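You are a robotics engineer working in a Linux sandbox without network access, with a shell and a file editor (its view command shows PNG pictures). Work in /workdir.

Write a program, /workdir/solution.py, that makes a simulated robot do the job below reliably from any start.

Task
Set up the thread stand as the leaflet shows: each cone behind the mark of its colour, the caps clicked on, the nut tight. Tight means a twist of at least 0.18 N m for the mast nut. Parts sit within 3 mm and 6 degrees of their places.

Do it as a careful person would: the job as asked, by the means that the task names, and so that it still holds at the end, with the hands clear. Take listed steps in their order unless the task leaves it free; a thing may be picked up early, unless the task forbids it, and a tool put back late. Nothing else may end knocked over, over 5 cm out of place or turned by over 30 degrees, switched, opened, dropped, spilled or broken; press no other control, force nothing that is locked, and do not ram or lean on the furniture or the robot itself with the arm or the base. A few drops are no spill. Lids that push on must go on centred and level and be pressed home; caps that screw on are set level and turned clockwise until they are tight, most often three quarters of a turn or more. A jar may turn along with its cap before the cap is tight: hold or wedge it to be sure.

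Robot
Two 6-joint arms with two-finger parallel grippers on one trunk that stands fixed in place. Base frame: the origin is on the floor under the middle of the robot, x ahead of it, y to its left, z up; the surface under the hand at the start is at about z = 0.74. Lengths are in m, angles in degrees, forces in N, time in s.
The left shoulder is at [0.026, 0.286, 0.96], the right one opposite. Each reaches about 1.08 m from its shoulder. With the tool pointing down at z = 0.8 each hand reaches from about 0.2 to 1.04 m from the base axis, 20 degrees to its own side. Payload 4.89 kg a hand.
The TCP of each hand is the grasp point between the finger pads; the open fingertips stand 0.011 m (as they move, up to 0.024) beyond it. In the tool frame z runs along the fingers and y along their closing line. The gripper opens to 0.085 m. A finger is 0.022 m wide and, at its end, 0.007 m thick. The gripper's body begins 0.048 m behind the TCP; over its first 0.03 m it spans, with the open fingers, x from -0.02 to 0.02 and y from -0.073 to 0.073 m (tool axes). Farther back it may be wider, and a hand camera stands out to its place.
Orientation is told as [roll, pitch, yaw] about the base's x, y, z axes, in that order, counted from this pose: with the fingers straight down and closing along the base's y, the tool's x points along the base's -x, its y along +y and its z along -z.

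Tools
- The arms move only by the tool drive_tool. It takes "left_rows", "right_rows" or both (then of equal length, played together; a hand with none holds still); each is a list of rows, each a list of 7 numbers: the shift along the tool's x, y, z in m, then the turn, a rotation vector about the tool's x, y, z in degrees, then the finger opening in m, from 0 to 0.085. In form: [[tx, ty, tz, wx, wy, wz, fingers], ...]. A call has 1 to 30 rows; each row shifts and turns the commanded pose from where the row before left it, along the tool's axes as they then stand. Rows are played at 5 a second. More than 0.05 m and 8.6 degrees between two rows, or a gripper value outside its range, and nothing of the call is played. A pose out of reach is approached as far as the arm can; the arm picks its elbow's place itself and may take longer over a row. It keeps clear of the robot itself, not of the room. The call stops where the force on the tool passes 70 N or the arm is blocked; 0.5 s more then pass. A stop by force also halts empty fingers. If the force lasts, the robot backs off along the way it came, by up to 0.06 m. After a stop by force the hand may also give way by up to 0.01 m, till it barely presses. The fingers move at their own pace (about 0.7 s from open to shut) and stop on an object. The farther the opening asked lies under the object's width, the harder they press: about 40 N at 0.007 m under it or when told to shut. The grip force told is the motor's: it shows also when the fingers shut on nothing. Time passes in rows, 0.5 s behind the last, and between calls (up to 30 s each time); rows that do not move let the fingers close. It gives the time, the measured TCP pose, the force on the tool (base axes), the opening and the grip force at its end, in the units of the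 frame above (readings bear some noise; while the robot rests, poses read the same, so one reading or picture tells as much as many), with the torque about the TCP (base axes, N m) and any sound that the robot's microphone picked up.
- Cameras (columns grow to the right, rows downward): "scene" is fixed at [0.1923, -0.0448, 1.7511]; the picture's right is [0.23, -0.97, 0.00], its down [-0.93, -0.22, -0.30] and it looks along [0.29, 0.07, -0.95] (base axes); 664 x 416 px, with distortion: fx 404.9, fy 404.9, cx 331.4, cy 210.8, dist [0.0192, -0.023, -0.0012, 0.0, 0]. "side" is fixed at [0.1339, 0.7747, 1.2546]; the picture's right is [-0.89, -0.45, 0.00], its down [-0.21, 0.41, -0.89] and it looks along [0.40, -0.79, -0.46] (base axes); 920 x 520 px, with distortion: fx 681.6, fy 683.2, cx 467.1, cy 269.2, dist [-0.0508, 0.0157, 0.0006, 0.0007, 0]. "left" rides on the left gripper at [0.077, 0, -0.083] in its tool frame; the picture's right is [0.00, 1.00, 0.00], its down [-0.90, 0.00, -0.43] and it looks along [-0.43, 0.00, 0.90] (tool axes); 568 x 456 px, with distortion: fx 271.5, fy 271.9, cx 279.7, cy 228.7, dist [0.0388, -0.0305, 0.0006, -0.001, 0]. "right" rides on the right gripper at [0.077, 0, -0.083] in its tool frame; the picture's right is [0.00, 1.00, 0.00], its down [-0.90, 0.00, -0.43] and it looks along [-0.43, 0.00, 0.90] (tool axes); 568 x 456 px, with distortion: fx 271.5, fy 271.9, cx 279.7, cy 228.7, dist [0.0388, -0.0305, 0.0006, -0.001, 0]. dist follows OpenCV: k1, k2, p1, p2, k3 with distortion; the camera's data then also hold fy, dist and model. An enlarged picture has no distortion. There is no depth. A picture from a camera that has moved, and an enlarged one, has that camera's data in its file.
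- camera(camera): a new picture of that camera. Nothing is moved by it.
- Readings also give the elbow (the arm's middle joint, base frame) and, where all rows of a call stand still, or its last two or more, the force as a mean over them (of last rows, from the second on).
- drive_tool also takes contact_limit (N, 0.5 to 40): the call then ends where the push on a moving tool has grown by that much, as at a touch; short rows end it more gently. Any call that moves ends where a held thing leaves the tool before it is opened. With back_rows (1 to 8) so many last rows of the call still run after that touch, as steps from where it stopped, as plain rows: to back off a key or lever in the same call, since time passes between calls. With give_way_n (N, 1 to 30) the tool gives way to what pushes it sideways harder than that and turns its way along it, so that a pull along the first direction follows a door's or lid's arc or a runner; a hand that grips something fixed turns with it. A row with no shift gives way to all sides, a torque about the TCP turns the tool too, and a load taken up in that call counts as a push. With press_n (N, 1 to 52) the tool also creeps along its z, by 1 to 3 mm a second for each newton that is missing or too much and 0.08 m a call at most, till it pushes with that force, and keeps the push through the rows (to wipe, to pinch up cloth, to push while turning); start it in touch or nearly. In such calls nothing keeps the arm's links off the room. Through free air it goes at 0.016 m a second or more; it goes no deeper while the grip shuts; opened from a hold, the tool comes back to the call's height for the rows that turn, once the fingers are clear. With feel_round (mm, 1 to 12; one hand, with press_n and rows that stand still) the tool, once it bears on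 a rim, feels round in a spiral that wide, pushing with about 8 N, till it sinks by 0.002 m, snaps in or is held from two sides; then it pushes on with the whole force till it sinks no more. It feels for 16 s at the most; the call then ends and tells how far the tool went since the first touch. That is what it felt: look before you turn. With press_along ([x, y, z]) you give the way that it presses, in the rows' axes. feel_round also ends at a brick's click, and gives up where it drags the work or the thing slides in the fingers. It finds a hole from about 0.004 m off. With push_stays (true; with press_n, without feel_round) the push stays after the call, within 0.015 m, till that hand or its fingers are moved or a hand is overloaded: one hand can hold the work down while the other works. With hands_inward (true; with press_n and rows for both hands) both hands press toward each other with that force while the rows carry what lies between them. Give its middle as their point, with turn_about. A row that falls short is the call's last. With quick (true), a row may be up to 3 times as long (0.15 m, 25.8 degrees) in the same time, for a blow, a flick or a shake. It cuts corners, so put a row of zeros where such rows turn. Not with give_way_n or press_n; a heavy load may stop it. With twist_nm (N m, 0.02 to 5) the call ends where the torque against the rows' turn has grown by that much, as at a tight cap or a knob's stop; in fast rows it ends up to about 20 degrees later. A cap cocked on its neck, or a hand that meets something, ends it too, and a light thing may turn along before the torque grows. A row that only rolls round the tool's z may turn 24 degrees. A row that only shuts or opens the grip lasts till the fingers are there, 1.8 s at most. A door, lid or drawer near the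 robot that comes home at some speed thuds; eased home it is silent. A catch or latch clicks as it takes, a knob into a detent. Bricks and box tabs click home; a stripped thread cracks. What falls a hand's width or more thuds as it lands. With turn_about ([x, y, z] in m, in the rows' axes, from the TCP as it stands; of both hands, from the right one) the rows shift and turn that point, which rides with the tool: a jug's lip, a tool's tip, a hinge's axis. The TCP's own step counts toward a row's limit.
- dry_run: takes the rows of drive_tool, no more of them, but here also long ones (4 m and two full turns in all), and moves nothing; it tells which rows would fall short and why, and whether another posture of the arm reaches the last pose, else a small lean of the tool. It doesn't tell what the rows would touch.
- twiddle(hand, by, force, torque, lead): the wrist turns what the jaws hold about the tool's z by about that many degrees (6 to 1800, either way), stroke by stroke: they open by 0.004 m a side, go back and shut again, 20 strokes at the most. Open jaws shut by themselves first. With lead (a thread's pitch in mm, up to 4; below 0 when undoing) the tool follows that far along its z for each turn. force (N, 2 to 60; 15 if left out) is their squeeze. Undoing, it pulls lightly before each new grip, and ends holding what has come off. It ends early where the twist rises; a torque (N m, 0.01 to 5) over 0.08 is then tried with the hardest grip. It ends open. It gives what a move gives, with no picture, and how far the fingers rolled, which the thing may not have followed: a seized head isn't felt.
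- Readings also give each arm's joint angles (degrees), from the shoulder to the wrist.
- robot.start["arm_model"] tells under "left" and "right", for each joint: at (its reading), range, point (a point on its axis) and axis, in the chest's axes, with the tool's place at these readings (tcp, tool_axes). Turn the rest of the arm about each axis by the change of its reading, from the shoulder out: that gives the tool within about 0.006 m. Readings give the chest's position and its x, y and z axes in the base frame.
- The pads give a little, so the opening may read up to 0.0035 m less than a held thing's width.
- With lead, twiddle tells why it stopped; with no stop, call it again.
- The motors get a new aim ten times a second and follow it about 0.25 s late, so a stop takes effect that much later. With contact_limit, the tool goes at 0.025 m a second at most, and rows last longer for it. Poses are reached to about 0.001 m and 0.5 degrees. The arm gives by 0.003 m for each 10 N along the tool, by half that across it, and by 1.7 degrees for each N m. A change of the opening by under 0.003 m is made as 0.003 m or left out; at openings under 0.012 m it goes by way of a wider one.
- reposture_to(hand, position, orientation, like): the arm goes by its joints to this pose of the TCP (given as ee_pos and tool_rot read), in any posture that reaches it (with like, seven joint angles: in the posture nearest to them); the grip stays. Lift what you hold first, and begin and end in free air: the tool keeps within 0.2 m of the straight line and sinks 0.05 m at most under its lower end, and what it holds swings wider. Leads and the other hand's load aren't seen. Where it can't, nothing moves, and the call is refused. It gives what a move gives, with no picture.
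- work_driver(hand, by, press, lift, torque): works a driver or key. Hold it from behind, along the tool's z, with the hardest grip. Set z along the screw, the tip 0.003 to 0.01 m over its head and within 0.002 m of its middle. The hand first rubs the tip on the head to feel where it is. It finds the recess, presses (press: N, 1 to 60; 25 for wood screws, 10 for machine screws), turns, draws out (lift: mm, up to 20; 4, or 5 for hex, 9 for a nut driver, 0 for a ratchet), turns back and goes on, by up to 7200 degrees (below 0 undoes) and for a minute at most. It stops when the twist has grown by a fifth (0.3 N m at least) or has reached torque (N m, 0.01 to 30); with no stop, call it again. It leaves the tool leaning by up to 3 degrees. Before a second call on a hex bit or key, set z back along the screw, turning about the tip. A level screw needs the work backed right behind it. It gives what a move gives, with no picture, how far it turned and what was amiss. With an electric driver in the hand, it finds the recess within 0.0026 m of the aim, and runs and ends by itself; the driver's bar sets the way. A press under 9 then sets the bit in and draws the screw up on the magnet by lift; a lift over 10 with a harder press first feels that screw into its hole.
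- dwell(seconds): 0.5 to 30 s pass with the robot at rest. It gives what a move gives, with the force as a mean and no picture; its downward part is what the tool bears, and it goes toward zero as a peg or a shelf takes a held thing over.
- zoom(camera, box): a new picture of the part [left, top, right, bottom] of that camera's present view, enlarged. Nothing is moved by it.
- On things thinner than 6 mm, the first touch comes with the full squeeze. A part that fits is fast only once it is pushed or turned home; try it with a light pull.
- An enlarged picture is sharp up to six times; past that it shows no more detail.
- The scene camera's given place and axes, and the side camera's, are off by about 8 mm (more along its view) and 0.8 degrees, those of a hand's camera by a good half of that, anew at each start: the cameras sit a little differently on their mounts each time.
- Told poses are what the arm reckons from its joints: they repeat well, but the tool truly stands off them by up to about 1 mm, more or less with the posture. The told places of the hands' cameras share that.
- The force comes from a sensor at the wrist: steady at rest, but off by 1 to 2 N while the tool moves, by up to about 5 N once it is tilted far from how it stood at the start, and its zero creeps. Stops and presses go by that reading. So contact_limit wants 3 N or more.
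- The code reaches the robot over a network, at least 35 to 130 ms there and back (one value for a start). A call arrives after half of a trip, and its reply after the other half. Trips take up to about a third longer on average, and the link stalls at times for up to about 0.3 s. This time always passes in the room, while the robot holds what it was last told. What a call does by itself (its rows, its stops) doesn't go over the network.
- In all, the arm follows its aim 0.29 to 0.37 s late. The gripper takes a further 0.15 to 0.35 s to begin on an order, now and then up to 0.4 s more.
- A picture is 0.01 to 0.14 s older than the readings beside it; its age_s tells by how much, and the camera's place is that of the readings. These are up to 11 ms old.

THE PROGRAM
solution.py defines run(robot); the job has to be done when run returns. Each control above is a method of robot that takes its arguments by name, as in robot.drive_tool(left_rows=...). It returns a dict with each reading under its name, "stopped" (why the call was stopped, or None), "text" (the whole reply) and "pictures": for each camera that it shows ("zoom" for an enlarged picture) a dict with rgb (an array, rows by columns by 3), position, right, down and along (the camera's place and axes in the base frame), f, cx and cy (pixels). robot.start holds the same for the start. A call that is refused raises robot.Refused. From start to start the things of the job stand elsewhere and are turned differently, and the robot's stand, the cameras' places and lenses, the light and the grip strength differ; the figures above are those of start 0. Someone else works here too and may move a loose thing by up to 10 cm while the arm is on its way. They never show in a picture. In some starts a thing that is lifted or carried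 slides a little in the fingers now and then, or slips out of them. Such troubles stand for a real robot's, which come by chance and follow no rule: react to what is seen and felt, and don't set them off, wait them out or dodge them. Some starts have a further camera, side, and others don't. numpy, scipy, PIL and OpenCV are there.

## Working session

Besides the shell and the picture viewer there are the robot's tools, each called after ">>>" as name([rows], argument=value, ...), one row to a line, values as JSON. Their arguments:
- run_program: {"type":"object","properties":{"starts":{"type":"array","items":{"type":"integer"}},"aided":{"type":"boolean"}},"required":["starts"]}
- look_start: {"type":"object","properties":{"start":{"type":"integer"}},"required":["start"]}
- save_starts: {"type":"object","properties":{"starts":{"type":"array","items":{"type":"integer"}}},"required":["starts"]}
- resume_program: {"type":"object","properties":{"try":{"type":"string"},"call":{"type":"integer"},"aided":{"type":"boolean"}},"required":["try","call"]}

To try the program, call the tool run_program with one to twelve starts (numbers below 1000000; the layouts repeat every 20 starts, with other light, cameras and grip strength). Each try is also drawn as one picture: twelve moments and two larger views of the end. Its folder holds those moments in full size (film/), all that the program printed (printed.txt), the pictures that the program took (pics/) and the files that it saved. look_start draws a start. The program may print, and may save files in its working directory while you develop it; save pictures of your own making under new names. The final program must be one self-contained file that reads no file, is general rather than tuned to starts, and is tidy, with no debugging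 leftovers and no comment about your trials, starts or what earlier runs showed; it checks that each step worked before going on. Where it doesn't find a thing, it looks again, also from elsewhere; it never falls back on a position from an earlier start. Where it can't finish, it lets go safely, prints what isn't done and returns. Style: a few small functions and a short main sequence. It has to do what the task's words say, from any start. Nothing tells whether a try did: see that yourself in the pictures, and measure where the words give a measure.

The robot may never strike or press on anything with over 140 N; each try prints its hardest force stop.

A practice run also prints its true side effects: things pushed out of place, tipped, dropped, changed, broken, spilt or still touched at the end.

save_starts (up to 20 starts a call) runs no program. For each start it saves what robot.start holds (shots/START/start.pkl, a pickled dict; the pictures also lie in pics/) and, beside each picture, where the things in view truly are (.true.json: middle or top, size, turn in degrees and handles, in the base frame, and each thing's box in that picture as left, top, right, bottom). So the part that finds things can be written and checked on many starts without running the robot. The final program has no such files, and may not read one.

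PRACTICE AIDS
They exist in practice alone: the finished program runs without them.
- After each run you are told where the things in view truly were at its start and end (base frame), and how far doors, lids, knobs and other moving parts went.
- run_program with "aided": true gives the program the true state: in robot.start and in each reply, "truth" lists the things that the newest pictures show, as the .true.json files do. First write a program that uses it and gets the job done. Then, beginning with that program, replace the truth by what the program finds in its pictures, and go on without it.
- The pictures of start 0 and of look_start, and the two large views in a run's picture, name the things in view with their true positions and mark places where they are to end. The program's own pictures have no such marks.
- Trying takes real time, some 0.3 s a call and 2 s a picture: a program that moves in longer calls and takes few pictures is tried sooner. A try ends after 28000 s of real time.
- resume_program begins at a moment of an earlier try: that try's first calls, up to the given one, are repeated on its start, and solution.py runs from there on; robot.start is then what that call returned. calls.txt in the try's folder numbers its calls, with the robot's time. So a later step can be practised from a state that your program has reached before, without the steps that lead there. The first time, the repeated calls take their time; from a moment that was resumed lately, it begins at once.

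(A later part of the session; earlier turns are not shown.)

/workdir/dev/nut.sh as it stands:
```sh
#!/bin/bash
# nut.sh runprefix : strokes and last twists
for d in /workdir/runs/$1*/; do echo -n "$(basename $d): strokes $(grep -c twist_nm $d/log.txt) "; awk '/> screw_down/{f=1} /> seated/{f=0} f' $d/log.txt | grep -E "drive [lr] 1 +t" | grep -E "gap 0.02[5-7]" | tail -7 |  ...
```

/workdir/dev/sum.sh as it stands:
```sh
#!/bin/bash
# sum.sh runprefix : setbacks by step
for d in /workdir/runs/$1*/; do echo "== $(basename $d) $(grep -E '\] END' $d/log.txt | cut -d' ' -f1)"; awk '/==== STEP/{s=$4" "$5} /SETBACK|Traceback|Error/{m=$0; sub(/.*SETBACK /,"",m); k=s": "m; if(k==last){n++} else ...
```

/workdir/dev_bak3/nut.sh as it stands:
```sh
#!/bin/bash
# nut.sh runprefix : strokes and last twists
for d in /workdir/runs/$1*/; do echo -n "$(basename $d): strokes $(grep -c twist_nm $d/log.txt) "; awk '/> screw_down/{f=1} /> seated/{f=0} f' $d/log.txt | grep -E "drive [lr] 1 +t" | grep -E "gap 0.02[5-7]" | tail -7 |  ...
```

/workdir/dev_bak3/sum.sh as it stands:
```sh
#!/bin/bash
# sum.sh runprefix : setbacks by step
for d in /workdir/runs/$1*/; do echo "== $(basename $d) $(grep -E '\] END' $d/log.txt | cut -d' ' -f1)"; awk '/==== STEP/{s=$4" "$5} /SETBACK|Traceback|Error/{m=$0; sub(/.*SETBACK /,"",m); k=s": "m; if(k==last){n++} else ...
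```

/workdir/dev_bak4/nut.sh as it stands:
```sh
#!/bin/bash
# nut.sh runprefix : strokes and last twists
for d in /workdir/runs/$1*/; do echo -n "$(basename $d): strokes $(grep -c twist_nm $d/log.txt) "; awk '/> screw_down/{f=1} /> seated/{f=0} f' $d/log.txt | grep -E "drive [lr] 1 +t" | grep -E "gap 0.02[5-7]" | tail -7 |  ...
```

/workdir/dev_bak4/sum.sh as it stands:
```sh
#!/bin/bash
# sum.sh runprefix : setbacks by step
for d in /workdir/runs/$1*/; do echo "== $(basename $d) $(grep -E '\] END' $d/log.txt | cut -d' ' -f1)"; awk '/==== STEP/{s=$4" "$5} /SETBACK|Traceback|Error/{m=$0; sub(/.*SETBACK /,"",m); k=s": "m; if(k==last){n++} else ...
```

>>> run_program(starts=[80,81,82,83,84,85,87,88,91,93,95,97])

```text
start 80: the program ran to its end; ended at 886 s after 565 calls; force stops 0; side effects: none; picture: runs/035_start80/film.png
truly, at the start (base frame, m): thread stand base middle [0.608, -0.043, 0.801], turned -88.0 degrees; cone cushion middle [0.439, 0.239, 0.744], turned -77.0 degrees; cone holder middle [0.432, -0.094, 0.758], turned 77.0 degrees; thread cone middle [0.718, 0.184, 0.782], turned 179.0 degrees; cone cushion middle [0.42, -0.277, 0.744], turned -156.0 degrees; cone holder middle [0.65, 0.431, 0.758], turned -27.0 degrees; thread cone middle [0.631, 0.182, 0.782], turned -88.0 degrees; cone cushion middle [0.506, 0.142, 0.744], turned 145.0 degrees; cone holder middle [0.549, 0.336, 0.758], turned -59.0 degrees; thread cone middle [0.839, 0.259, 0.782], turned -104.0 degrees; cone cushion middle [0.49, 0.055, 0.744], turned 93.0 degrees; cone holder middle [0.54, 0.241, 0.758], turned 50.0 degrees; thread cone middle [0.636, 0.28, 0.782], turned -71.0 degrees; mast foot middle [0.659, -0.25, 0.795], turned -86.0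 degrees; mast rod middle [0.663, -0.31, 0.802], turned -86.0 degrees; thread guide bar middle [0.71, -0.068, 0.745], turned 99.0 degrees
truly, at the end (base frame, m): thread stand base middle [0.608, -0.043, 0.801], turned -88.0 degrees; cone cushion middle [0.615, 0.009, 0.758], turned -160.0 degrees; cone holder middle [0.62, -0.165, 0.781], turned 164.0 degrees; thread cone middle [0.613, 0.079, 0.805], turned 90.0 degrees; cone cushion middle [0.62, -0.164, 0.758], turned -68.0 degrees; cone holder middle [0.615, 0.009, 0.781], turned -109.0 degrees; thread cone middle [0.615, 0.01, 0.805], turned -176.0 degrees; cone cushion middle [0.613, 0.079, 0.758], turned 48.0 degrees; cone holder middle [0.618, -0.095, 0.781], turned 26.0 degrees; thread cone middle [0.618, -0.095, 0.805], turned -12.0 degrees; cone cushion middle [0.618, -0.095, 0.758], turned -173.0 degrees; cone holder middle [0.613, 0.079, 0.781], turned -37.0 degrees; thread cone middle [0.62, -0.165, 0.805], turned 20.0 degrees; mast foot middle [0.617, -0.043, 0.805], turned -90.0 degrees; mast rod middle [0.616, -0.043, 0.892], turned -90.0 degrees; thread guide bar middle [0.616, -0.043, 0.933], turned -87.0 degrees
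The thread stand is set up.

start 81: the program ran to its end; ended at 898 s after 559 calls; force stops 0; side effects: none; picture: runs/035_start81/film.png
truly, at the start (base frame, m): thread stand base middle [0.522, 0.02, 0.801], turned -90.0 degrees; cone cushion middle [0.351, 0.342, 0.744], turned -3.0 degrees; cone holder middle [0.415, 0.263, 0.758], turned -8.0 degrees; thread cone middle [0.645, 0.252, 0.782], turned -105.0 degrees; cone cushion middle [0.416, 0.066, 0.744], turned -100.0 degrees; cone holder middle [0.438, -0.064, 0.758], turned 165.0 degrees; thread cone middle [0.52, 0.25, 0.782], turned -78.0 degrees; cone cushion middle [0.647, 0.14, 0.744], turned -145.0 degrees; cone holder middle [0.715, 0.328, 0.758], turned 127.0 degrees; thread cone middle [0.637, 0.367, 0.782], turned -120.0 degrees; cone cushion middle [0.343, -0.176, 0.744], turned -108.0 degrees; cone holder middle [0.439, 0.145, 0.758], turned -5.0 degrees; thread cone middle [0.462, 0.367, 0.782], turned -73.0 degrees; mast foot middle [0.555, -0.203, 0.795], turned -85.0 degrees; mast rod middle [0.561, -0.262, 0.802], turned -85.0 degrees; thread guide bar middle [0.332, 0.019, 0.745], turned -83.0 degrees
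truly, at the end (base frame, m): thread stand base middle [0.522, 0.02, 0.801], turned -90.0 degrees; cone cushion middle [0.53, -0.102, 0.758], turned 86.0 degrees; cone holder middle [0.53, -0.102, 0.781], turned 80.0 degrees; thread cone middle [0.53, 0.143, 0.805], turned 166.0 degrees; cone cushion middle [0.53, 0.072, 0.758], turned 157.0 degrees; cone holder middle [0.53, -0.031, 0.781], turned -106.0 degrees; thread cone middle [0.529, 0.073, 0.805], turned -166.0 degrees; cone cushion middle [0.53, 0.142, 0.758], turned 104.0 degrees; cone holder middle [0.53, 0.073, 0.781], turned 33.0 degrees; thread cone middle [0.531, -0.031, 0.805], turned -30.0 degrees; cone cushion middle [0.53, -0.032, 0.758], turned -49.0 degrees; cone holder middle [0.53, 0.142, 0.781], turned -97.0 degrees; thread cone middle [0.529, -0.103, 0.805], turned 16.0 degrees; mast foot middle [0.53, 0.02, 0.805], turned -91.0 degrees; mast rod middle [0.53, 0.02, 0.892], turned -92.0 degrees; thread guide bar middle [0.53, 0.02, 0.933], turned -88.0 degrees
The thread stand is set up.

start 82: the program ran to its end; ended at 974 s after 633 calls; force stops 0; side effects: none; picture: runs/035_start82/film.png
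truly, at the start (base frame, m): thread stand base middle [0.472, 0.07, 0.801], turned -90.0 degrees; cone cushion middle [0.57, 0.201, 0.744], turned -122.0 degrees; cone holder middle [0.315, 0.431, 0.758], turned 43.0 degrees; thread cone middle [0.58, 0.299, 0.782], turned -80.0 degrees; cone cushion middle [0.373, 0.066, 0.744], turned 81.0 degrees; cone holder middle [0.424, 0.44, 0.758], turned 90.0 degrees; thread cone middle [0.437, 0.308, 0.782], turned -84.0 degrees; cone cushion middle [0.286, -0.252, 0.744], turned -155.0 degrees; cone holder middle [0.571, 0.121, 0.758], turned -102.0 degrees; thread cone middle [0.638, 0.39, 0.782], turned -66.0 degrees; cone cushion middle [0.372, -0.046, 0.744], turned -121.0 degrees; cone holder middle [0.369, 0.221, 0.758], turned -148.0 degrees; thread cone middle [0.519, 0.418, 0.782], turned -98.0 degrees; mast foot middle [0.505, -0.156, 0.795], turned -85.0 degrees; mast rod middle [0.511, -0.215, 0.802], turned -85.0 degrees; thread guide bar middle [0.305, 0.07, 0.745], turned -90.0 degrees
truly, at the end (base frame, m): thread stand base middle [0.472, 0.07, 0.801], turned -90.0 degrees; cone cushion middle [0.48, 0.193, 0.758], turned 116.0 degrees; cone holder middle [0.48, -0.052, 0.781], turned 21.0 degrees; thread cone middle [0.481, 0.191, 0.805], turned -169.0 degrees; cone cushion middle [0.48, 0.122, 0.758], turned -15.0 degrees; cone holder middle [0.48, 0.123, 0.781], turned -2.0 degrees; thread cone middle [0.48, 0.123, 0.805], turned -173.0 degrees; cone cushion middle [0.48, -0.052, 0.758], turned -68.0 degrees; cone holder middle [0.48, 0.018, 0.781], turned -20.0 degrees; thread cone middle [0.48, 0.017, 0.805], turned 24.0 degrees; cone cushion middle [0.48, 0.018, 0.758], turned -32.0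 degrees; cone holder middle [0.481, 0.192, 0.781], turned 111.0 degrees; thread cone middle [0.48, -0.052, 0.805], turned -8.0 degrees; mast foot middle [0.48, 0.07, 0.805], turned -90.0 degrees; mast rod middle [0.48, 0.07, 0.892], turned -92.0 degrees; thread guide bar middle [0.48, 0.07, 0.933], turned -88.0 degrees
The thread stand is set up.

start 83: the program ran to its end; ended at 1685 s after 1010 calls; force stops 0; side effects: none; picture: runs/035_start83/film.png
truly, at the start (base frame, m): thread stand base middle [0.597, -0.076, 0.801], turned -104.0 degrees; cone cushion middle [0.369, 0.223, 0.744], turned 46.0 degrees; cone holder middle [0.595, 0.224, 0.758], turned -73.0 degrees; thread cone middle [0.632, 0.156, 0.782], turned -80.0 degrees; cone cushion middle [0.463, 0.036, 0.744], turned -109.0 degrees; cone holder middle [0.481, 0.311, 0.758], turned -25.0 degrees; thread cone middle [0.48, 0.138, 0.782], turned -71.0 degrees; cone cushion middle [0.433, -0.125, 0.744], turned -32.0 degrees; cone holder middle [0.363, 0.109, 0.758], turned -94.0 degrees; thread cone middle [0.669, 0.241, 0.782], turned -26.0 degrees; cone cushion middle [0.388, -0.472, 0.744], turned -75.0 degrees; cone holder middle [0.57, 0.288, 0.758], turned 111.0 degrees; thread cone middle [0.498, 0.229, 0.782], turned -93.0 degrees; mast foot middle [0.58, -0.341, 0.795], turned -96.0 degrees; mast rod middle [0.574, -0.4, 0.802], turned -96.0 degrees; thread guide bar middle [0.319, -0.152, 0.745], turned -78.0 degrees
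truly, at the end (base frame, m): thread stand base middle [0.597, -0.076, 0.801], turned -104.0 degrees; cone cushion middle [0.676, 0.174, 0.744], turned -18.0 degrees; cone holder middle [0.595, 0.224, 0.758], turned -73.0 degrees; thread cone middle [0.485, -0.107, 0.782], turned 177.0 degrees; cone cushion middle [0.686, 0.18, 0.753], turned 57.0 degrees; cone holder middle [0.481, 0.311, 0.758], turned -25.0 degrees; thread cone middle [0.48, 0.138, 0.782], turned -71.0 degrees; cone cushion middle [0.681, 0.245, 0.829], turned -110.0 degrees; cone holder middle [0.363, 0.109, 0.758], turned -94.0 degrees; thread cone middle [0.669, 0.241, 0.782], turned -26.0 degrees; cone cushion middle [0.388, -0.472, 0.744], turned -75.0 degrees; cone holder middle [0.57, 0.288, 0.758], turned 111.0 degrees; thread cone middle [0.498, 0.229, 0.782], turned -93.0 degrees; mast foot middle [0.58, -0.341, 0.795], turned -96.0 degrees; mast rod middle [0.574, -0.4, 0.802], turned -96.0 degrees; thread guide bar middle [0.319, -0.152, 0.745], turned -78.0 degrees
cushion not fitted; cushion not fitted; cushion not fitted; holder not fitted; holder not fitted; holder not fitted; hol

start 84: the program ran to its end; ended at 860 s after 529 calls; force stops 0; side effects: none; picture: runs/035_start84/film.png
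truly, at the start (base frame, m): thread stand base middle [0.561, 0.061, 0.801], turned -92.0 degrees; cone cushion middle [0.451, 0.156, 0.744], turned 104.0 degrees; cone holder middle [0.789, 0.424, 0.758], turned -30.0 degrees; thread cone middle [0.667, 0.296, 0.782], turned -90.0 degrees; cone cushion middle [0.712, 0.21, 0.744], turned -164.0 degrees; cone holder middle [0.861, 0.309, 0.758], turned 88.0 degrees; thread cone middle [0.486, 0.271, 0.782], turned -85.0 degrees; cone cushion middle [0.461, -0.03, 0.744], turned -12.0 degrees; cone holder middle [0.659, 0.121, 0.758], turned 123.0 degrees; thread cone middle [0.659, 0.38, 0.782], turned -90.0 degrees; cone cushion middle [0.434, -0.314, 0.744], turned 137.0 degrees; cone holder middle [0.385, 0.461, 0.758], turned 54.0 degrees; thread cone middle [0.589, 0.301, 0.782], turned -1.0 degrees; mast foot middle [0.609, -0.153, 0.795], turned -90.0 degrees; mast rod middle [0.609, -0.213, 0.802], turned -90.0 degrees; thread guide bar middle [0.369, -0.071, 0.745], turned 87.0 degrees
truly, at the end (base frame, m): thread stand base middle [0.561, 0.061, 0.801], turned -92.0 degrees; cone cushion middle [0.571, 0.112, 0.758], turned 12.0 degrees; cone holder middle [0.574, 0.182, 0.781], turned -116.0 degrees; thread cone middle [0.573, 0.182, 0.805], turned 178.0 degrees; cone cushion middle [0.574, 0.183, 0.758], turned 119.0 degrees; cone holder middle [0.568, 0.009, 0.781], turned 107.0 degrees; thread cone middle [0.571, 0.114, 0.805], turned -177.0 degrees; cone cushion middle [0.565, -0.062, 0.758], turned 69.0 degrees; cone holder middle [0.565, -0.061, 0.781], turned -133.0 degrees; thread cone middle [0.567, 0.008, 0.805], turned -2.0 degrees; cone cushion middle [0.568, 0.009, 0.758], turned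 -141.0 degrees; cone holder middle [0.571, 0.113, 0.781], turned -35.0 degrees; thread cone middle [0.564, -0.061, 0.805], turned 87.0 degrees; mast foot middle [0.57, 0.061, 0.805], turned -93.0 degrees; mast rod middle [0.569, 0.061, 0.892], turned 86.0 degrees; thread guide bar middle [0.569, 0.061, 0.933], turned -90.0 degrees
The thread stand is set up.

start 85: the program ran to its end; ended at 892 s after 548 calls; force stops 0; side effects: none; picture: runs/035_start85/film.png
truly, at the start (base frame, m): thread stand base middle [0.508, 0.04, 0.801], turned -90.0 degrees; cone cushion middle [0.642, 0.07, 0.744], turned 2.0 degrees; cone holder middle [0.352, 0.218, 0.758], turned -21.0 degrees; thread cone middle [0.624, 0.202, 0.782], turned -76.0 degrees; cone cushion middle [0.417, 0.134, 0.744], turned 91.0 degrees; cone holder middle [0.416, 0.029, 0.758], turned -149.0 degrees; thread cone middle [0.542, 0.254, 0.782], turned -92.0 degrees; cone cushion middle [0.629, -0.034, 0.744], turned -102.0 degrees; cone holder middle [0.396, 0.326, 0.758], turned -79.0 degrees; thread cone middle [0.651, 0.318, 0.782], turned -99.0 degrees; cone cushion middle [0.416, -0.089, 0.744], turned 100.0 degrees; cone holder middle [0.497, 0.439, 0.758], turned 5.0 degrees; thread cone middle [0.552, 0.333, 0.782], turned -90.0 degrees; mast foot middle [0.552, -0.188, 0.795], turned -89.0 degrees; mast rod middle [0.553, -0.248, 0.802], turned -89.0 degrees; thread guide bar middle [0.355, 0.034, 0.745], turned -90.0 degrees
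truly, at the end (base frame, m): thread stand base middle [0.545, 0.025, 0.801], turned -91.0 degrees; cone cushion middle [0.554, 0.077, 0.758], turned -118.0 degrees; cone holder middle [0.552, -0.028, 0.781], turned 65.0 degrees; thread cone middle [0.555, 0.146, 0.805], turned -166.0 degrees; cone cushion middle [0.554, 0.147, 0.758], turned 1.0 degrees; cone holder middle [0.555, 0.147, 0.781], turned 114.0 degrees; thread cone middle [0.553, 0.076, 0.805], turned 147.0 degrees; cone cushion middle [0.552, -0.027, 0.758], turned 10.0 degrees; cone holder middle [0.554, 0.077, 0.781], turned -165.0 degrees; thread cone middle [0.552, -0.028, 0.805], turned -10.0 degrees; cone cushion middle [0.552, -0.097, 0.758], turned -165.0 degrees; cone holder middle [0.552, -0.098, 0.781], turned 96.0 degrees; thread cone middle [0.552, -0.099, 0.805], turned -1.0 degrees; mast foot middle [0.553, 0.025, 0.805], turned -92.0 degrees; mast rod middle [0.553, 0.025, 0.892], turned -93.0 degrees; thread guide bar middle [0.553, 0.025, 0.933], turned 91.0 degrees
The thread stand is set up.

start 87: the program ran to its end; ended at 796 s after 518 calls; force stops 0; side effects: none; picture: runs/035_start87/film.png
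truly, at the start (base frame, m): thread stand base middle [0.582, -0.059, 0.801], turned -90.0 degrees; cone cushion middle [0.45, -0.077, 0.744], turned 4.0 degrees; cone holder middle [0.543, 0.401, 0.758], turned 129.0 degrees; thread cone middle [0.694, 0.13, 0.782], turned -107.0 degrees; cone cushion middle [0.707, -0.067, 0.744], turned -60.0 degrees; cone holder middle [0.43, 0.031, 0.758], turned 21.0 degrees; thread cone middle [0.6, 0.164, 0.782], turned -117.0 degrees; cone cushion middle [0.386, -0.382, 0.744], turned 108.0 degrees; cone holder middle [0.474, 0.156, 0.758], turned -164.0 degrees; thread cone middle [0.72, 0.272, 0.782], turned -91.0 degrees; cone cushion middle [0.46, -0.167, 0.744], turned -87.0 degrees; cone holder middle [0.44, 0.284, 0.758], turned -137.0 degrees; thread cone middle [0.593, 0.287, 0.782], turned -94.0 degrees; mast foot middle [0.615, -0.285, 0.795], turned -96.0 degrees; mast rod middle [0.609, -0.345, 0.802], turned -96.0 degrees; thread guide bar middle [0.358, -0.061, 0.745], turned -85.0 degrees
truly, at the end (base frame, m): thread stand base middle [0.582, -0.059, 0.801], turned -90.0 degrees; cone cushion middle [0.591, -0.111, 0.758], turned 96.0 degrees; cone holder middle [0.591, -0.111, 0.781], turned -144.0 degrees; thread cone middle [0.59, 0.063, 0.805], turned 164.0 degrees; cone cushion middle [0.59, -0.007, 0.758], turned -150.0 degrees; cone holder middle [0.59, -0.007, 0.781], turned -66.0 degrees; thread cone middle [0.59, -0.006, 0.805], turned 153.0 degrees; cone cushion middle [0.591, -0.18, 0.758], turned -169.0 degrees; cone holder middle [0.59, 0.063, 0.781], turned 113.0 degrees; thread cone middle [0.591, -0.111, 0.805], turned -2.0 degrees; cone cushion middle [0.59, 0.064, 0.758], turned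 -176.0 degrees; cone holder middle [0.591, -0.18, 0.781], turned -52.0 degrees; thread cone middle [0.592, -0.18, 0.805], turned -4.0 degrees; mast foot middle [0.591, -0.059, 0.805], turned 89.0 degrees; mast rod middle [0.59, -0.058, 0.892], turned 89.0 degrees; thread guide bar middle [0.59, -0.058, 0.933], turned -88.0 degrees
The thread stand is set up.

start 88: the program ran to its end; ended at 940 s after 591 calls; force stops 0; side effects: none; picture: runs/035_start88/film.png
truly, at the start (base frame, m): thread stand base middle [0.61, -0.047, 0.801], turned 103.0 degrees; cone cushion middle [0.384, 0.331, 0.744], turned 98.0 degrees; cone holder middle [0.397, 0.188, 0.758], turned -15.0 degrees; thread cone middle [0.69, 0.2, 0.782], turned -94.0 degrees; cone cushion middle [0.483, 0.008, 0.744], turned -97.0 degrees; cone holder middle [0.474, 0.216, 0.758], turned 164.0 degrees; thread cone middle [0.469, 0.124, 0.782], turned -113.0 degrees; cone cushion middle [0.48, -0.075, 0.744], turned -90.0 degrees; cone holder middle [0.565, 0.315, 0.758], turned 18.0 degrees; thread cone middle [0.79, 0.207, 0.782], turned -57.0 degrees; cone cushion middle [0.427, -0.401, 0.744], turned -7.0 degrees; cone holder middle [0.636, 0.406, 0.758], turned 158.0 degrees; thread cone middle [0.591, 0.236, 0.782], turned -93.0 degrees; mast foot middle [0.603, -0.301, 0.795], turned -82.0 degrees; mast rod middle [0.612, -0.36, 0.802], turned -82.0 degrees; thread guide bar middle [0.416, -0.08, 0.745], turned 94.0 degrees
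truly, at the end (base frame, m): thread stand base middle [0.61, -0.047, 0.801], turned 103.0 degrees; cone cushion middle [0.614, -0.099, 0.758], turned -154.0 degrees; cone holder middle [0.591, 0.002, 0.781], turned -97.0 degrees; thread cone middle [0.629, -0.167, 0.805], turned 8.0 degrees; cone cushion middle [0.591, 0.002, 0.758], turned -178.0 degrees; cone holder middle [0.629, -0.168, 0.781], turned -123.0 degrees; thread cone middle [0.613, -0.101, 0.805], turned -10.0 degrees; cone cushion middle [0.629, -0.168, 0.758], turned -32.0 degrees; cone holder middle [0.575, 0.07, 0.781], turned -28.0 degrees; thread cone middle [0.591, 0.002, 0.805], turned -150.0 degrees; cone cushion middle [0.575, 0.07, 0.758], turned -89.0 degrees; cone holder middle [0.614, -0.1, 0.781], turned -100.0 degrees; thread cone middle [0.575, 0.07, 0.805], turned -170.0 degrees; mast foot middle [0.603, -0.049, 0.805], turned 102.0 degrees; mast rod middle [0.603, -0.049, 0.892], turned 100.0 degrees; thread guide bar middle [0.603, -0.049, 0.933], turned -76.0 degrees
The thread stand is set up.

start 91: the program ran to its end; ended at 943 s after 558 calls; force stops 0; side effects: none; picture: runs/035_start91/film.png
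truly, at the start (base frame, m): thread stand base middle [0.584, 0.003, 0.801], turned -89.0 degrees; cone cushion middle [0.453, -0.039, 0.744], turned -162.0 degrees; cone holder middle [0.375, 0.354, 0.758], turned -125.0 degrees; thread cone middle [0.671, 0.255, 0.782], turned -79.0 degrees; cone cushion middle [0.724, -0.128, 0.744], turned 140.0 degrees; cone holder middle [0.46, 0.335, 0.758], turned 30.0 degrees; thread cone middle [0.594, 0.26, 0.782], turned -88.0 degrees; cone cushion middle [0.693, 0.086, 0.744], turned -30.0 degrees; cone holder middle [0.454, 0.398, 0.758], turned -15.0 degrees; thread cone middle [0.725, 0.365, 0.782], turned -38.0 degrees; cone cushion middle [0.372, -0.204, 0.744], turned 162.0 degrees; cone holder middle [0.453, 0.211, 0.758], turned 36.0 degrees; thread cone middle [0.596, 0.34, 0.782], turned -95.0 degrees; mast foot middle [0.615, -0.255, 0.795], turned -83.0 degrees; mast rod middle [0.622, -0.314, 0.802], turned -83.0 degrees; thread guide bar middle [0.386, 0.105, 0.745], turned -89.0 degrees
truly, at the end (base frame, m): thread stand base middle [0.584, 0.003, 0.801], turned -89.0 degrees; cone cushion middle [0.594, -0.119, 0.758], turned -78.0 degrees; cone holder middle [0.593, -0.119, 0.781], turned -31.0 degrees; thread cone middle [0.591, 0.126, 0.805], turned -167.0 degrees; cone cushion middle [0.591, 0.055, 0.758], turned 46.0 degrees; cone holder middle [0.592, -0.049, 0.781], turned 118.0 degrees; thread cone middle [0.591, 0.056, 0.805], turned -177.0 degrees; cone cushion middle [0.59, 0.125, 0.758], turned -165.0 degrees; cone holder middle [0.59, 0.125, 0.781], turned -108.0 degrees; thread cone middle [0.593, -0.05, 0.805], turned 52.0 degrees; cone cushion middle [0.592, -0.049, 0.758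], turned -101.0 degrees; cone holder middle [0.591, 0.055, 0.781], turned -56.0 degrees; thread cone middle [0.594, -0.12, 0.805], turned -4.0 degrees; mast foot middle [0.592, 0.003, 0.805], turned -91.0 degrees; mast rod middle [0.592, 0.003, 0.892], turned -91.0 degrees; thread guide bar middle [0.592, 0.003, 0.933], turned -87.0 degrees
The thread stand is set up.

start 93: the program ran to its end; ended at 935 s after 555 calls; force stops 0; side effects: none; picture: runs/035_start93/film.png
truly, at the start (base frame, m): thread stand base middle [0.671, 0.012, 0.801], turned -88.0 degrees; cone cushion middle [0.571, 0.121, 0.744], turned 162.0 degrees; cone holder middle [0.565, 0.226, 0.758], turned -170.0 degrees; thread cone middle [0.767, 0.227, 0.782], turned -88.0 degrees; cone cushion middle [0.483, 0.224, 0.744], turned -39.0 degrees; cone holder middle [0.685, 0.404, 0.758], turned -153.0 degrees; thread cone middle [0.634, 0.221, 0.782], turned 164.0 degrees; cone cushion middle [0.765, -0.017, 0.744], turned -86.0 degrees; cone holder middle [0.781, 0.138, 0.758], turned 131.0 degrees; thread cone middle [0.768, 0.32, 0.782], turned -85.0 degrees; cone cushion middle [0.492, -0.203, 0.744], turned -3.0 degrees; cone holder middle [0.512, 0.358, 0.758], turned -179.0 degrees; thread cone middle [0.651, 0.333, 0.782], turned -100.0 degrees; mast foot middle [0.711, -0.195, 0.795], turned -94.0 degrees; mast rod middle [0.707, -0.255, 0.802], turned -94.0 degrees; thread guide bar middle [0.476, -0.007, 0.745], turned 106.0 degrees
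truly, at the end (base frame, m): thread stand base middle [0.671, 0.012, 0.801], turned -88.0 degrees; cone cushion middle [0.678, 0.064, 0.758], turned 80.0 degrees; cone holder middle [0.676, 0.134, 0.781], turned 103.0 degrees; thread cone middle [0.676, 0.134, 0.805], turned -176.0 degrees; cone cushion middle [0.676, 0.134, 0.758], turned -134.0 degrees; thread cone middle [0.678, 0.065, 0.805], turned 91.0 degrees; cone cushion middle [0.681, -0.04, 0.758], turned 14.0 degrees; cone holder middle [0.683, -0.11, 0.781], turned -140.0 degrees; thread cone middle [0.681, -0.041, 0.805], turned 8.0 degrees; cone cushion middle [0.683, -0.11, 0.758], turned 87.0 degrees; cone holder middle [0.677, 0.064, 0.781], turned 92.0 degrees; thread cone middle [0.683, -0.11, 0.805], turned -9.0 degrees; mast foot middle [0.679, 0.012, 0.805], turned 90.0 degrees; mast rod middle [0.679, 0.012, 0.892], turned 89.0 degrees; thread guide bar middle [0.679, 0.012, 0.933], turned 93.0 degrees; spool cap middle [0.676, 0.134, 0.858], turned 47.0 degrees
The thread stand is set up.

start 95: the program ran to its end; ended at 974 s after 579 calls; force stops 0; side effects: none; picture: runs/035_start95/film.png
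truly, at the start (base frame, m): thread stand base middle [0.577, -0.082, 0.801], turned -77.0 degrees; cone cushion middle [0.439, 0.205, 0.744], turned -156.0 degrees; cone holder middle [0.628, 0.321, 0.758], turned -149.0 degrees; thread cone middle [0.726, 0.152, 0.782], turned -88.0 degrees; cone cushion middle [0.747, 0.039, 0.744], turned 27.0 degrees; cone holder middle [0.5, 0.329, 0.758], turned -114.0 degrees; thread cone middle [0.636, 0.153, 0.782], turned -81.0 degrees; cone cushion middle [0.544, 0.165, 0.744], turned -41.0 degrees; cone holder middle [0.876, 0.231, 0.758], turned -97.0 degrees; thread cone middle [0.769, 0.233, 0.782], turned -114.0 degrees; cone cushion middle [0.718, -0.104, 0.744], turned 161.0 degrees; cone holder middle [0.428, 0.129, 0.758], turned 32.0 degrees; thread cone middle [0.646, 0.23, 0.782], turned -85.0 degrees; mast foot middle [0.66, -0.31, 0.795], turned -90.0 degrees; mast rod middle [0.66, -0.37, 0.802], turned -90.0 degrees; thread guide bar middle [0.452, -0.312, 0.745], turned 87.0 degrees
truly, at the end (base frame, m): thread stand base middle [0.577, -0.082, 0.801], turned -77.0 degrees; cone cushion middle [0.597, -0.132, 0.758], turned -88.0 degrees; cone holder middle [0.573, -0.03, 0.781], turned 169.0 degrees; thread cone middle [0.559, 0.039, 0.805], turned -166.0 degrees; cone cushion middle [0.612, -0.2, 0.758], turned 127.0 degrees; cone holder middle [0.558, 0.039, 0.781], turned 171.0 degrees; thread cone middle [0.573, -0.029, 0.805], turned 172.0 degrees; cone cushion middle [0.558, 0.039, 0.758], turned -127.0 degrees; cone holder middle [0.612, -0.2, 0.781], turned 4.0 degrees; thread cone middle [0.596, -0.132, 0.805], turned -11.0 degrees; cone cushion middle [0.574, -0.03, 0.758], turned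 93.0 degrees; cone holder middle [0.596, -0.132, 0.781], turned 120.0 degrees; thread cone middle [0.613, -0.2, 0.805], turned 19.0 degrees; mast foot middle [0.585, -0.081, 0.805], turned -79.0 degrees; mast rod middle [0.585, -0.08, 0.892], turned -80.0 degrees; thread guide bar middle [0.585, -0.08, 0.933], turned -76.0 degrees
The thread stand is set up.

start 97: the program ran to its end; ended at 989 s after 607 calls; force stops 0; side effects: none; picture: runs/035_start97/film.png
truly, at the start (base frame, m): thread stand base middle [0.522, -0.13, 0.801], turned -90.0 degrees; cone cushion middle [0.596, 0.24, 0.744], turned 81.0 degrees; cone holder middle [0.666, -0.077, 0.758], turned 163.0 degrees; thread cone middle [0.635, 0.112, 0.782], turned -89.0 degrees; cone cushion middle [0.423, -0.001, 0.744], turned -168.0 degrees; cone holder middle [0.608, 0.029, 0.758], turned 5.0 degrees; thread cone middle [0.53, 0.091, 0.782], turned -84.0 degrees; cone cushion middle [0.385, -0.187, 0.744], turned 66.0 degrees; cone holder middle [0.417, -0.1, 0.758], turned -34.0 degrees; thread cone middle [0.716, 0.15, 0.782], turned -79.0 degrees; cone cushion middle [0.343, -0.305, 0.744], turned -41.0 degrees; cone holder middle [0.426, 0.163, 0.758], turned 73.0 degrees; thread cone middle [0.517, 0.174, 0.782], turned -86.0 degrees; mast foot middle [0.548, -0.357, 0.795], turned -92.0 degrees; mast rod middle [0.546, -0.417, 0.802], turned -92.0 degrees; thread guide bar middle [0.335, 0.01, 0.745], turned -81.0 degrees
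truly, at the end (base frame, m): thread stand base middle [0.522, -0.13, 0.801], turned -90.0 degrees; cone cushion middle [0.53, -0.008, 0.758], turned -14.0 degrees; cone holder middle [0.53, -0.008, 0.781], turned 69.0 degrees; thread cone middle [0.531, -0.008, 0.805], turned -177.0 degrees; cone cushion middle [0.53, -0.181, 0.758], turned -70.0 degrees; cone holder middle [0.53, -0.182, 0.781], turned 160.0 degrees; thread cone middle [0.532, -0.077, 0.805], turned -173.0 degrees; cone cushion middle [0.53, -0.078, 0.758], turned -20.0 degrees; cone holder middle [0.531, -0.077, 0.781], turned -119.0 degrees; thread cone middle [0.531, -0.183, 0.805], turned 13.0 degrees; cone cushion middle [0.53, -0.252, 0.758], turned 45.0 degrees; cone holder middle [0.53, -0.252, 0.781], turned 157.0 degrees; thread cone middle [0.53, -0.252, 0.805], turned -165.0 degrees; mast foot middle [0.53, -0.129, 0.805], turned 89.0 degrees; mast rod middle [0.53, -0.129, 0.892], turned 88.0 degrees; thread guide bar middle [0.53, -0.129, 0.933], turned -89.0 degrees
The thread stand is set up.
```

```bash
cd /workdir; N=12 dev/sum.sh 035; dev/nut.sh 035 | cut -c1-110; grep -l "leant" runs/035_*/*.txt
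```

```text
== 035_start80 [565|1552s]
== 035_start81 [559|1785s]
  [303|544s] 12 cap: the cap missed the pin
  [396|798s] 16 mast: the mast foot missed the socket x2
== 035_start82 [633|1910s]
  [186|338s] 7 holder: no holder was found
  [360|639s] 12 cap: the cap missed the pin
== 035_start83 [1010|1709s]
  [46|70s] : the views of the stand disagree x3
  [536|901s] 1 cushion: a yellow cone is in the way
  [555|929s] 1 cushion: the cushion has been moved x2
  [715|1205s] 1 cushion: a cushion is in the way
  [717|1210s] 1 cushion: the cushion has been moved x2
  [781|1315s] 1 cushion: no cushion where it seemed to be
  [811|1365s] 1 cushion: the cushion has been moved x3
  [910|1523s] 1 cushion: the left hand can't get at the cushion
  [940|1585s] 1 cushion: the cushion has been moved x2
  [1008|1707s] 1 cushion: the left hand can't get at the cushion
== 035_start84 [529|1564s]
== 035_start85 [548|1687s]
  [304|572s] 12 cap: the cap missed the pin
== 035_start87 [518|1611s]
== 035_start88 [591|1772s]
  [362|693s] 15 cap: the fingers missed the cap
  [406|775s] 15 cap: the cap missed the pin
== 035_start91 [558|1757s]
  [174|325s] 6 holder: no holder where it seemed to be
== 035_start93 [555|1634s]
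  [153|294s] 5 holder: no holder where it seemed to be
== 035_start95 [579|1822s]
  [446|955s] 19 nut: the nut left the fingers
== 035_start97 [607|1661s]
  [123|240s] 3 cushion: the cushion missed the pin
  [288|523s] 11 blue: the blue cone left the fingers
  [436|836s] 15 cap: the cap missed the pin
035_start80: strokes 10 0.01 0.01 0.01 0.0 0.22 0.3 0.4  | share 0.72 (616.6,-42.4,937.2|[  0.4  -0.7 -88.3]) 
035_start81: strokes 10 -0.01 -0.02 0.21 0.18 0.08 0.28 0.35  | share 0.82 (529.8,20.0,938.2|[  0.3   0.2 -89.
035_start82: strokes 10 0.16 0.18 0.21 0.21 0.23 0.27 0.27  | share 0.87 (480.4,69.8,938.6|[ -0.6  -0.7 -90.1]
035_start83: strokes 0  | 035_start84: strokes 10 0.17 0.21 0.2 0.24 0.24 0.26 0.28  | share 0.79 (569.7,60.9,
035_start85: strokes 10 0.19 0.22 0.22 0.23 0.27 0.29 0.29  | share 0.81 (552.4,24.8,937.9|[  0.5  -0.2 -90.7]
035_start87: strokes 10 -0.02 0.0 -0.01 0.13 0.21 0.29 0.36  | share 0.77 (589.9,-59.0,938.2|[ -0.1   0.1 -89.
035_start88: strokes 10 -0.01 -0.01 -0.02 -0.01 0.18 0.28 0.33  | share 0.76 (602.5,-49.2,938.4|[  0.6   0.9 1
035_start91: strokes 10 -0.01 -0.01 -0.01 -0.02 0.2 0.29 0.25  | share 0.76 (592.1,2.3,938.1|[  0.   -0.5 -89.
035_start93: strokes 10 -0.01 -0.01 -0.03 -0.03 -0.02 0.24 0.33  | share 0.8 (679.6,10.7,938.2|[  0.4   0.6 -8
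035_start95: strokes 10 0.01 0.0 0.01 0.01 0.22 0.34 0.42  | share 0.83 (584.6,-80.8,938.8|[ -1.1  -0.2 -77.2]
035_start97: strokes 10 0.02 0.01 0.03 0.02 0.18 0.28 0.31  | share 0.71 (530.9,-130.1,938.0|[ -0.3  -0.7 -90.
```

```bash
cd /workdir; grep -vE "off goal|drive|PRINT|hyp " runs/035_start83/log.txt | head -90 | cut -c1-210
```

```text
[14|14s] > calibrate left 
[36|50s] > calibrate right 
[46|70s] SETBACK the views of the stand disagree
[60|90s] > calibrate left 
[83|128s] > calibrate right 
[93|149s] SETBACK the views of the stand disagree
[107|167s] > calibrate left 
[129|202s] > calibrate right 
[139|220s] SETBACK the views of the stand disagree
[153|236s] > calibrate left 
[175|265s] > calibrate right 
[188|294s] ==== STEP 0 cushion try 0 loose: hol60,22 gre48,14 blu50,23 cus46,4 cus40,-45 cap42,-32 gui34,-16 hol59,27 cus39,21 cus44,-10 hol50,31 hol60,30 hol62,24 cap36,-26 cap41,-28 cap43,-23 rac58,-35 nut68,
[188|294s] > take   cushion
[188|294s] > pick left  cushion cushion
[191|302s] fit cushion share 0.9 (463.2,35.9,740.8|[ 0. -0. -0.]) d (0.1,-0.9,0.7|[ 0. -0. -0.])
[191|302s] measured cushion 1 hub [463.2  35.9 745.3] tilt 0.0 head -166.2 
[192|302s] grip [-0.1   0.    0.07] crowd 0 0.4s
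[194|305s] fit cushion share 0.94 (463.8,36.3,740.8|[-0. -0. -0.]) d (0.6,0.4,-0.0|[-0. -0. -0.])
[194|305s] measured cushion 1 hub [463.8  36.3 745.3] tilt 0.0 head 164.1 
[197|308s] > enter left  cushion
[199|314s] > find_stand left 
[216|344s] fit stand share 0.52 (668.0,128.5,740.1|[ -0.   0. -94.]) d (1.9,-2.1,0.1|[-0.   0.   2.5])
[217|345s] fit cushion share 0.88 (688.4,215.5,876.6|[  0.5  -0.1 -96.4]) d (0.1,-0.2,0.4|[0.  0.2 0. ])
[217|345s] fit cushion share 0.91 (688.5,215.8,876.9|[  0.9   0.2 -96.4]) d (-0.1,-0.2,0.8|[0.1 0.6 0. ])
[217|345s] fit cushion share 0.87 (688.4,215.7,877.0|[  1.6   0.2 -96.4]) d (-0.1,-0.3,0.9|[ 0.5  1.1 -0. ])
[218|346s] fit pin share 0.4 (691.8,250.9,862.0|[  0.   -0.  -96.5]) d (-0.4,-0.3,-0.0|[ 0. -0.  0.])
[223|354s] > seated left  cushion
[224|355s] fit cushion share 0.22 (691.0,249.7,754.8|[ -0.3   0.2 -96.5]) d (0.9,-0.9,0.8|[-0.3 -0.1  0. ])
[226|357s] fit cushion share 0.25 (692.5,252.1,753.4|[  0.2   0.9 -96.5]) d (-1.7,0.2,-0.6|[-0.4  0.7 -0. ])
[228|359s] fit cushion share 0.22 (692.7,253.9,750.6|[  0.5   0.1 -96.5]) d (-3.5,0.3,-3.4|[ 0.2  0.4 -0. ])
[228|359s] > search   cushion
[256|413s] ==== STEP 0 cushion try 1 loose: gre48,14 blu50,23 cus77,32 cus40,-45 cap42,-32 cap43,-37 rac59,-36 gui34,-15 cus40,21 cus45,-10 hol59,30 hol62,24 cap37,-26 cap42,-27 cap43,-22 nut67,-31 cus84,36L
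[256|413s] > search   cushion
[280|461s] > take   cushion
[280|461s] > pick left  cushion cushion
[283|467s] fit cushion share 0.74 (771.4,317.4,746.9|[-23.4   8.2 145. ]) d (-0.4,0.4,-0.7|[0.1 2.6 2.4])
[283|467s] fit cushion share 0.76 (771.1,318.8,747.2|[  17.5    4.9 -140.1]) d (0.2,0.6,-0.2|[ 1.  -2.1 -0.1])
[283|468s] measured cushion 6 hub [770.5 317.4 745.1] tilt 0.0 head 60.2 
[284|469s] grip [-2.    0.    0.07] crowd 0 1.1s
[286|471s] fit cushion share 0.98 (771.0,317.6,740.8|[-0.   0.  69.2]) d (0.3,-0.4,0.2|[-0.  0.  0.])
[286|471s] measured cushion 4 hub [771.  317.6 745.3] tilt 0.0 head 61.4 
[289|475s] > enter left  cushion
[291|480s] > find_stand left 
[308|515s] fit stand share 0.55 (667.5,127.8,740.0|[  0.    0.  -94.2]) d (2.7,-2.5,0.0|[-0.   0.   2.3])
[309|517s] fit cushion share 0.96 (688.8,216.0,876.9|[  0.1  -0.  -96.1]) d (-0.2,0.0,0.3|[-0.1  0.2 -0. ])
[309|517s] fit cushion share 0.94 (688.8,216.0,877.0|[  0.1   0.1 -96.1]) d (-0.3,0.0,0.4|[-0.2  0.2 -0. ])
[309|517s] fit cushion share 0.97 (688.8,216.0,876.9|[  0.1   0.1 -96.1]) d (-0.2,0.0,0.3|[-0.2  0.2 -0. ])
[310|518s] fit pin share 0.45 (684.4,249.0,862.1|[ -0.    0.  -94.2]) d (-0.2,0.0,0.1|[-0.  0. -0.])
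[315|525s] > seated left  cushion
[316|526s] fit cushion share 0.29 (682.6,247.2,756.1|[ -0.5   0.3 -94.2]) d (1.8,-1.6,2.1|[-0.5 -0.2  0. ])
[318|528s] fit cushion share 0.4 (681.8,246.7,754.1|[  0.5   0.5 -94.2]) d (2.4,-2.4,0.1|[-0.   0.6  0. ])
[320|531s] fit cushion share 0.42 (681.9,245.9,753.8|[  0.8  -0.5 -94.2]) d (3.1,-2.2,-0.2|[ 0.8  0.2 -0. ])
[320|531s] > search   cushion
[348|580s] ==== STEP 0 cushion try 2 loose: cus41,-35L hol48,31 cus77,28 hol59,22 gre48,14 blu50,23 cus39,-44 cap37,-30 cap41,-31 cap43,-36 rac60,-36 gui34,-16 cus39,22 cus44,-9 hol59,30 hol62,24 cap41,-27 cap4
[348|580s] > search   cushion
[373|623s] > take   cushion
[373|623s] > pick left  cushion cushion
[377|631s] fit cushion share 0.92 (433.2,-125.8,740.6|[-0. -0. -0.]) d (-0.1,-0.6,0.6|[-0. -0. -0.])
[377|632s] measured cushion 8 hub [ 433.2 -125.8  745.1] tilt 0.0 head 116.1 
[378|633s] grip [-5.8   0.    0.07] crowd 0 0.8s
[380|636s] fit cushion share 0.96 (433.6,-125.9,740.7|[-0. -0. -0.]) d (0.4,-0.1,0.0|[-0. -0. -0.])
[380|636s] fit cushion share 0.97 (433.6,-125.9,740.7|[ -0.    0.  107.7]) d (-0.2,-0.3,-0.0|[-0.  0.  0.])
[380|636s] measured cushion 2 hub [ 433.6 -125.9  745.2] tilt 0.0 head 106.1 
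[383|639s] > enter left  cushion
[385|646s] > find_stand left 
[402|681s] fit stand share 0.57 (668.2,124.7,740.0|[  0.    0.  -92.3]) d (3.0,0.9,-0.0|[-0.   0.   1.9])
[403|682s] fit cushion share 0.72 (681.7,214.5,878.2|[  0.4  -0.1 -94.3]) d (0.1,-0.2,0.6|[-0.  0.  0.])
[403|682s] fit cushion share 0.84 (681.8,215.5,879.9|[  2.7   1.8 -94.2]) d (-0.9,-0.2,2.3|[0.2 2.7 0. ])
[403|682s] fit cushion share 0.85 (681.8,215.6,879.9|[  2.9   1.5 -94.3]) d (-0.9,-0.2,2.3|[0.5 2.6 0. ])
[404|683s] fit pin share 0.41 (680.9,246.2,862.1|[ -0.    0.  -92.3]) d (0.1,-0.3,0.1|[-0.  0. -0.])
[409|692s] > seated left  cushion
[410|693s] fit cushion share 0.23 (677.1,244.1,755.9|[ -0.3   0.1 -92.3]) d (2.3,-4.0,1.8|[-0.3 -0.1  0. ])
[412|696s] fit cushion share 0.22 (684.4,245.2,752.9|[ -1.2  -0.6 -92.3]) d (1.0,3.3,-1.1|[-0.4 -1.1 -0. ])
[414|698s] fit cushion share 0.26 (680.8,243.2,754.2|[  0.3  -0.7 -92.3]) d (3.0,-0.2,0.1|[ 0.7 -0.3  0. ])
[414|698s] > search   cushion
[441|746s] ==== STEP 1 cushion try 0 loose: cus37,22 cus77,28 gre48,14 blu50,23 cus40,-45 cap42,-32 gui34,-17 hol59,28 hol50,32 hol60,31 cap36,-27 cap41,-29 cap43,-24 rac59,-36 gui33,-12 nut69,-33
[441|746s] > take   cushion
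[441|746s] > pick left  cushion cushion
[444|750s] fit cushion share 0.88 (369.5,223.3,740.4|[-0. -0. -0.]) d (-0.5,-1.0,0.4|[-0. -0. -0.])
[444|750s] measured cushion 1 hub [369.5 223.3 744.9] tilt 0.0 head 175.3 
[445|751s] grip [0.1  0.   0.07] crowd 0 0.5s
[447|753s] fit cushion share 0.96 (369.9,223.3,740.8|[-0. -0. -0.]) d (0.4,0.0,0.4|[-0. -0.  0.])
[447|753s] measured cushion 1 hub [369.9 223.3 745.3] tilt 0.0 head 144.4 
[450|757s] > enter left  cushion
[452|763s] > find_stand left 
[463|790s] fit stand share 0.43 (670.1,122.6,740.0|[ -0.    0.  -92.7]) d (2.0,2.0,0.0|[-0.  -0.  -0.4])
[464|791s] fit cushion share 0.73 (693.1,145.6,877.1|[ -0.3   0.2 -62.3]) d (0.0,-0.0,0.4|[0.  0.1 0. ])
[464|791s] fit cushion share 0.82 (692.4,146.7,878.7|[  0.6   1.4 -62.3]) d (-1.3,-0.1,2.1|[0.1 1.6 0. ])
[464|791s] fit cushion share 0.82 (692.4,146.7,878.8|[  0.7   1.4 -62.3]) d (-1.3,-0.1,2.1|[0.1 1.6 0. ])
[465|793s] fit pin share 0.2 (679.6,177.7,861.9|[ -0.    0.  -92.3]) d (-1.4,1.2,-0.1|[-0.  0. -0.])
```

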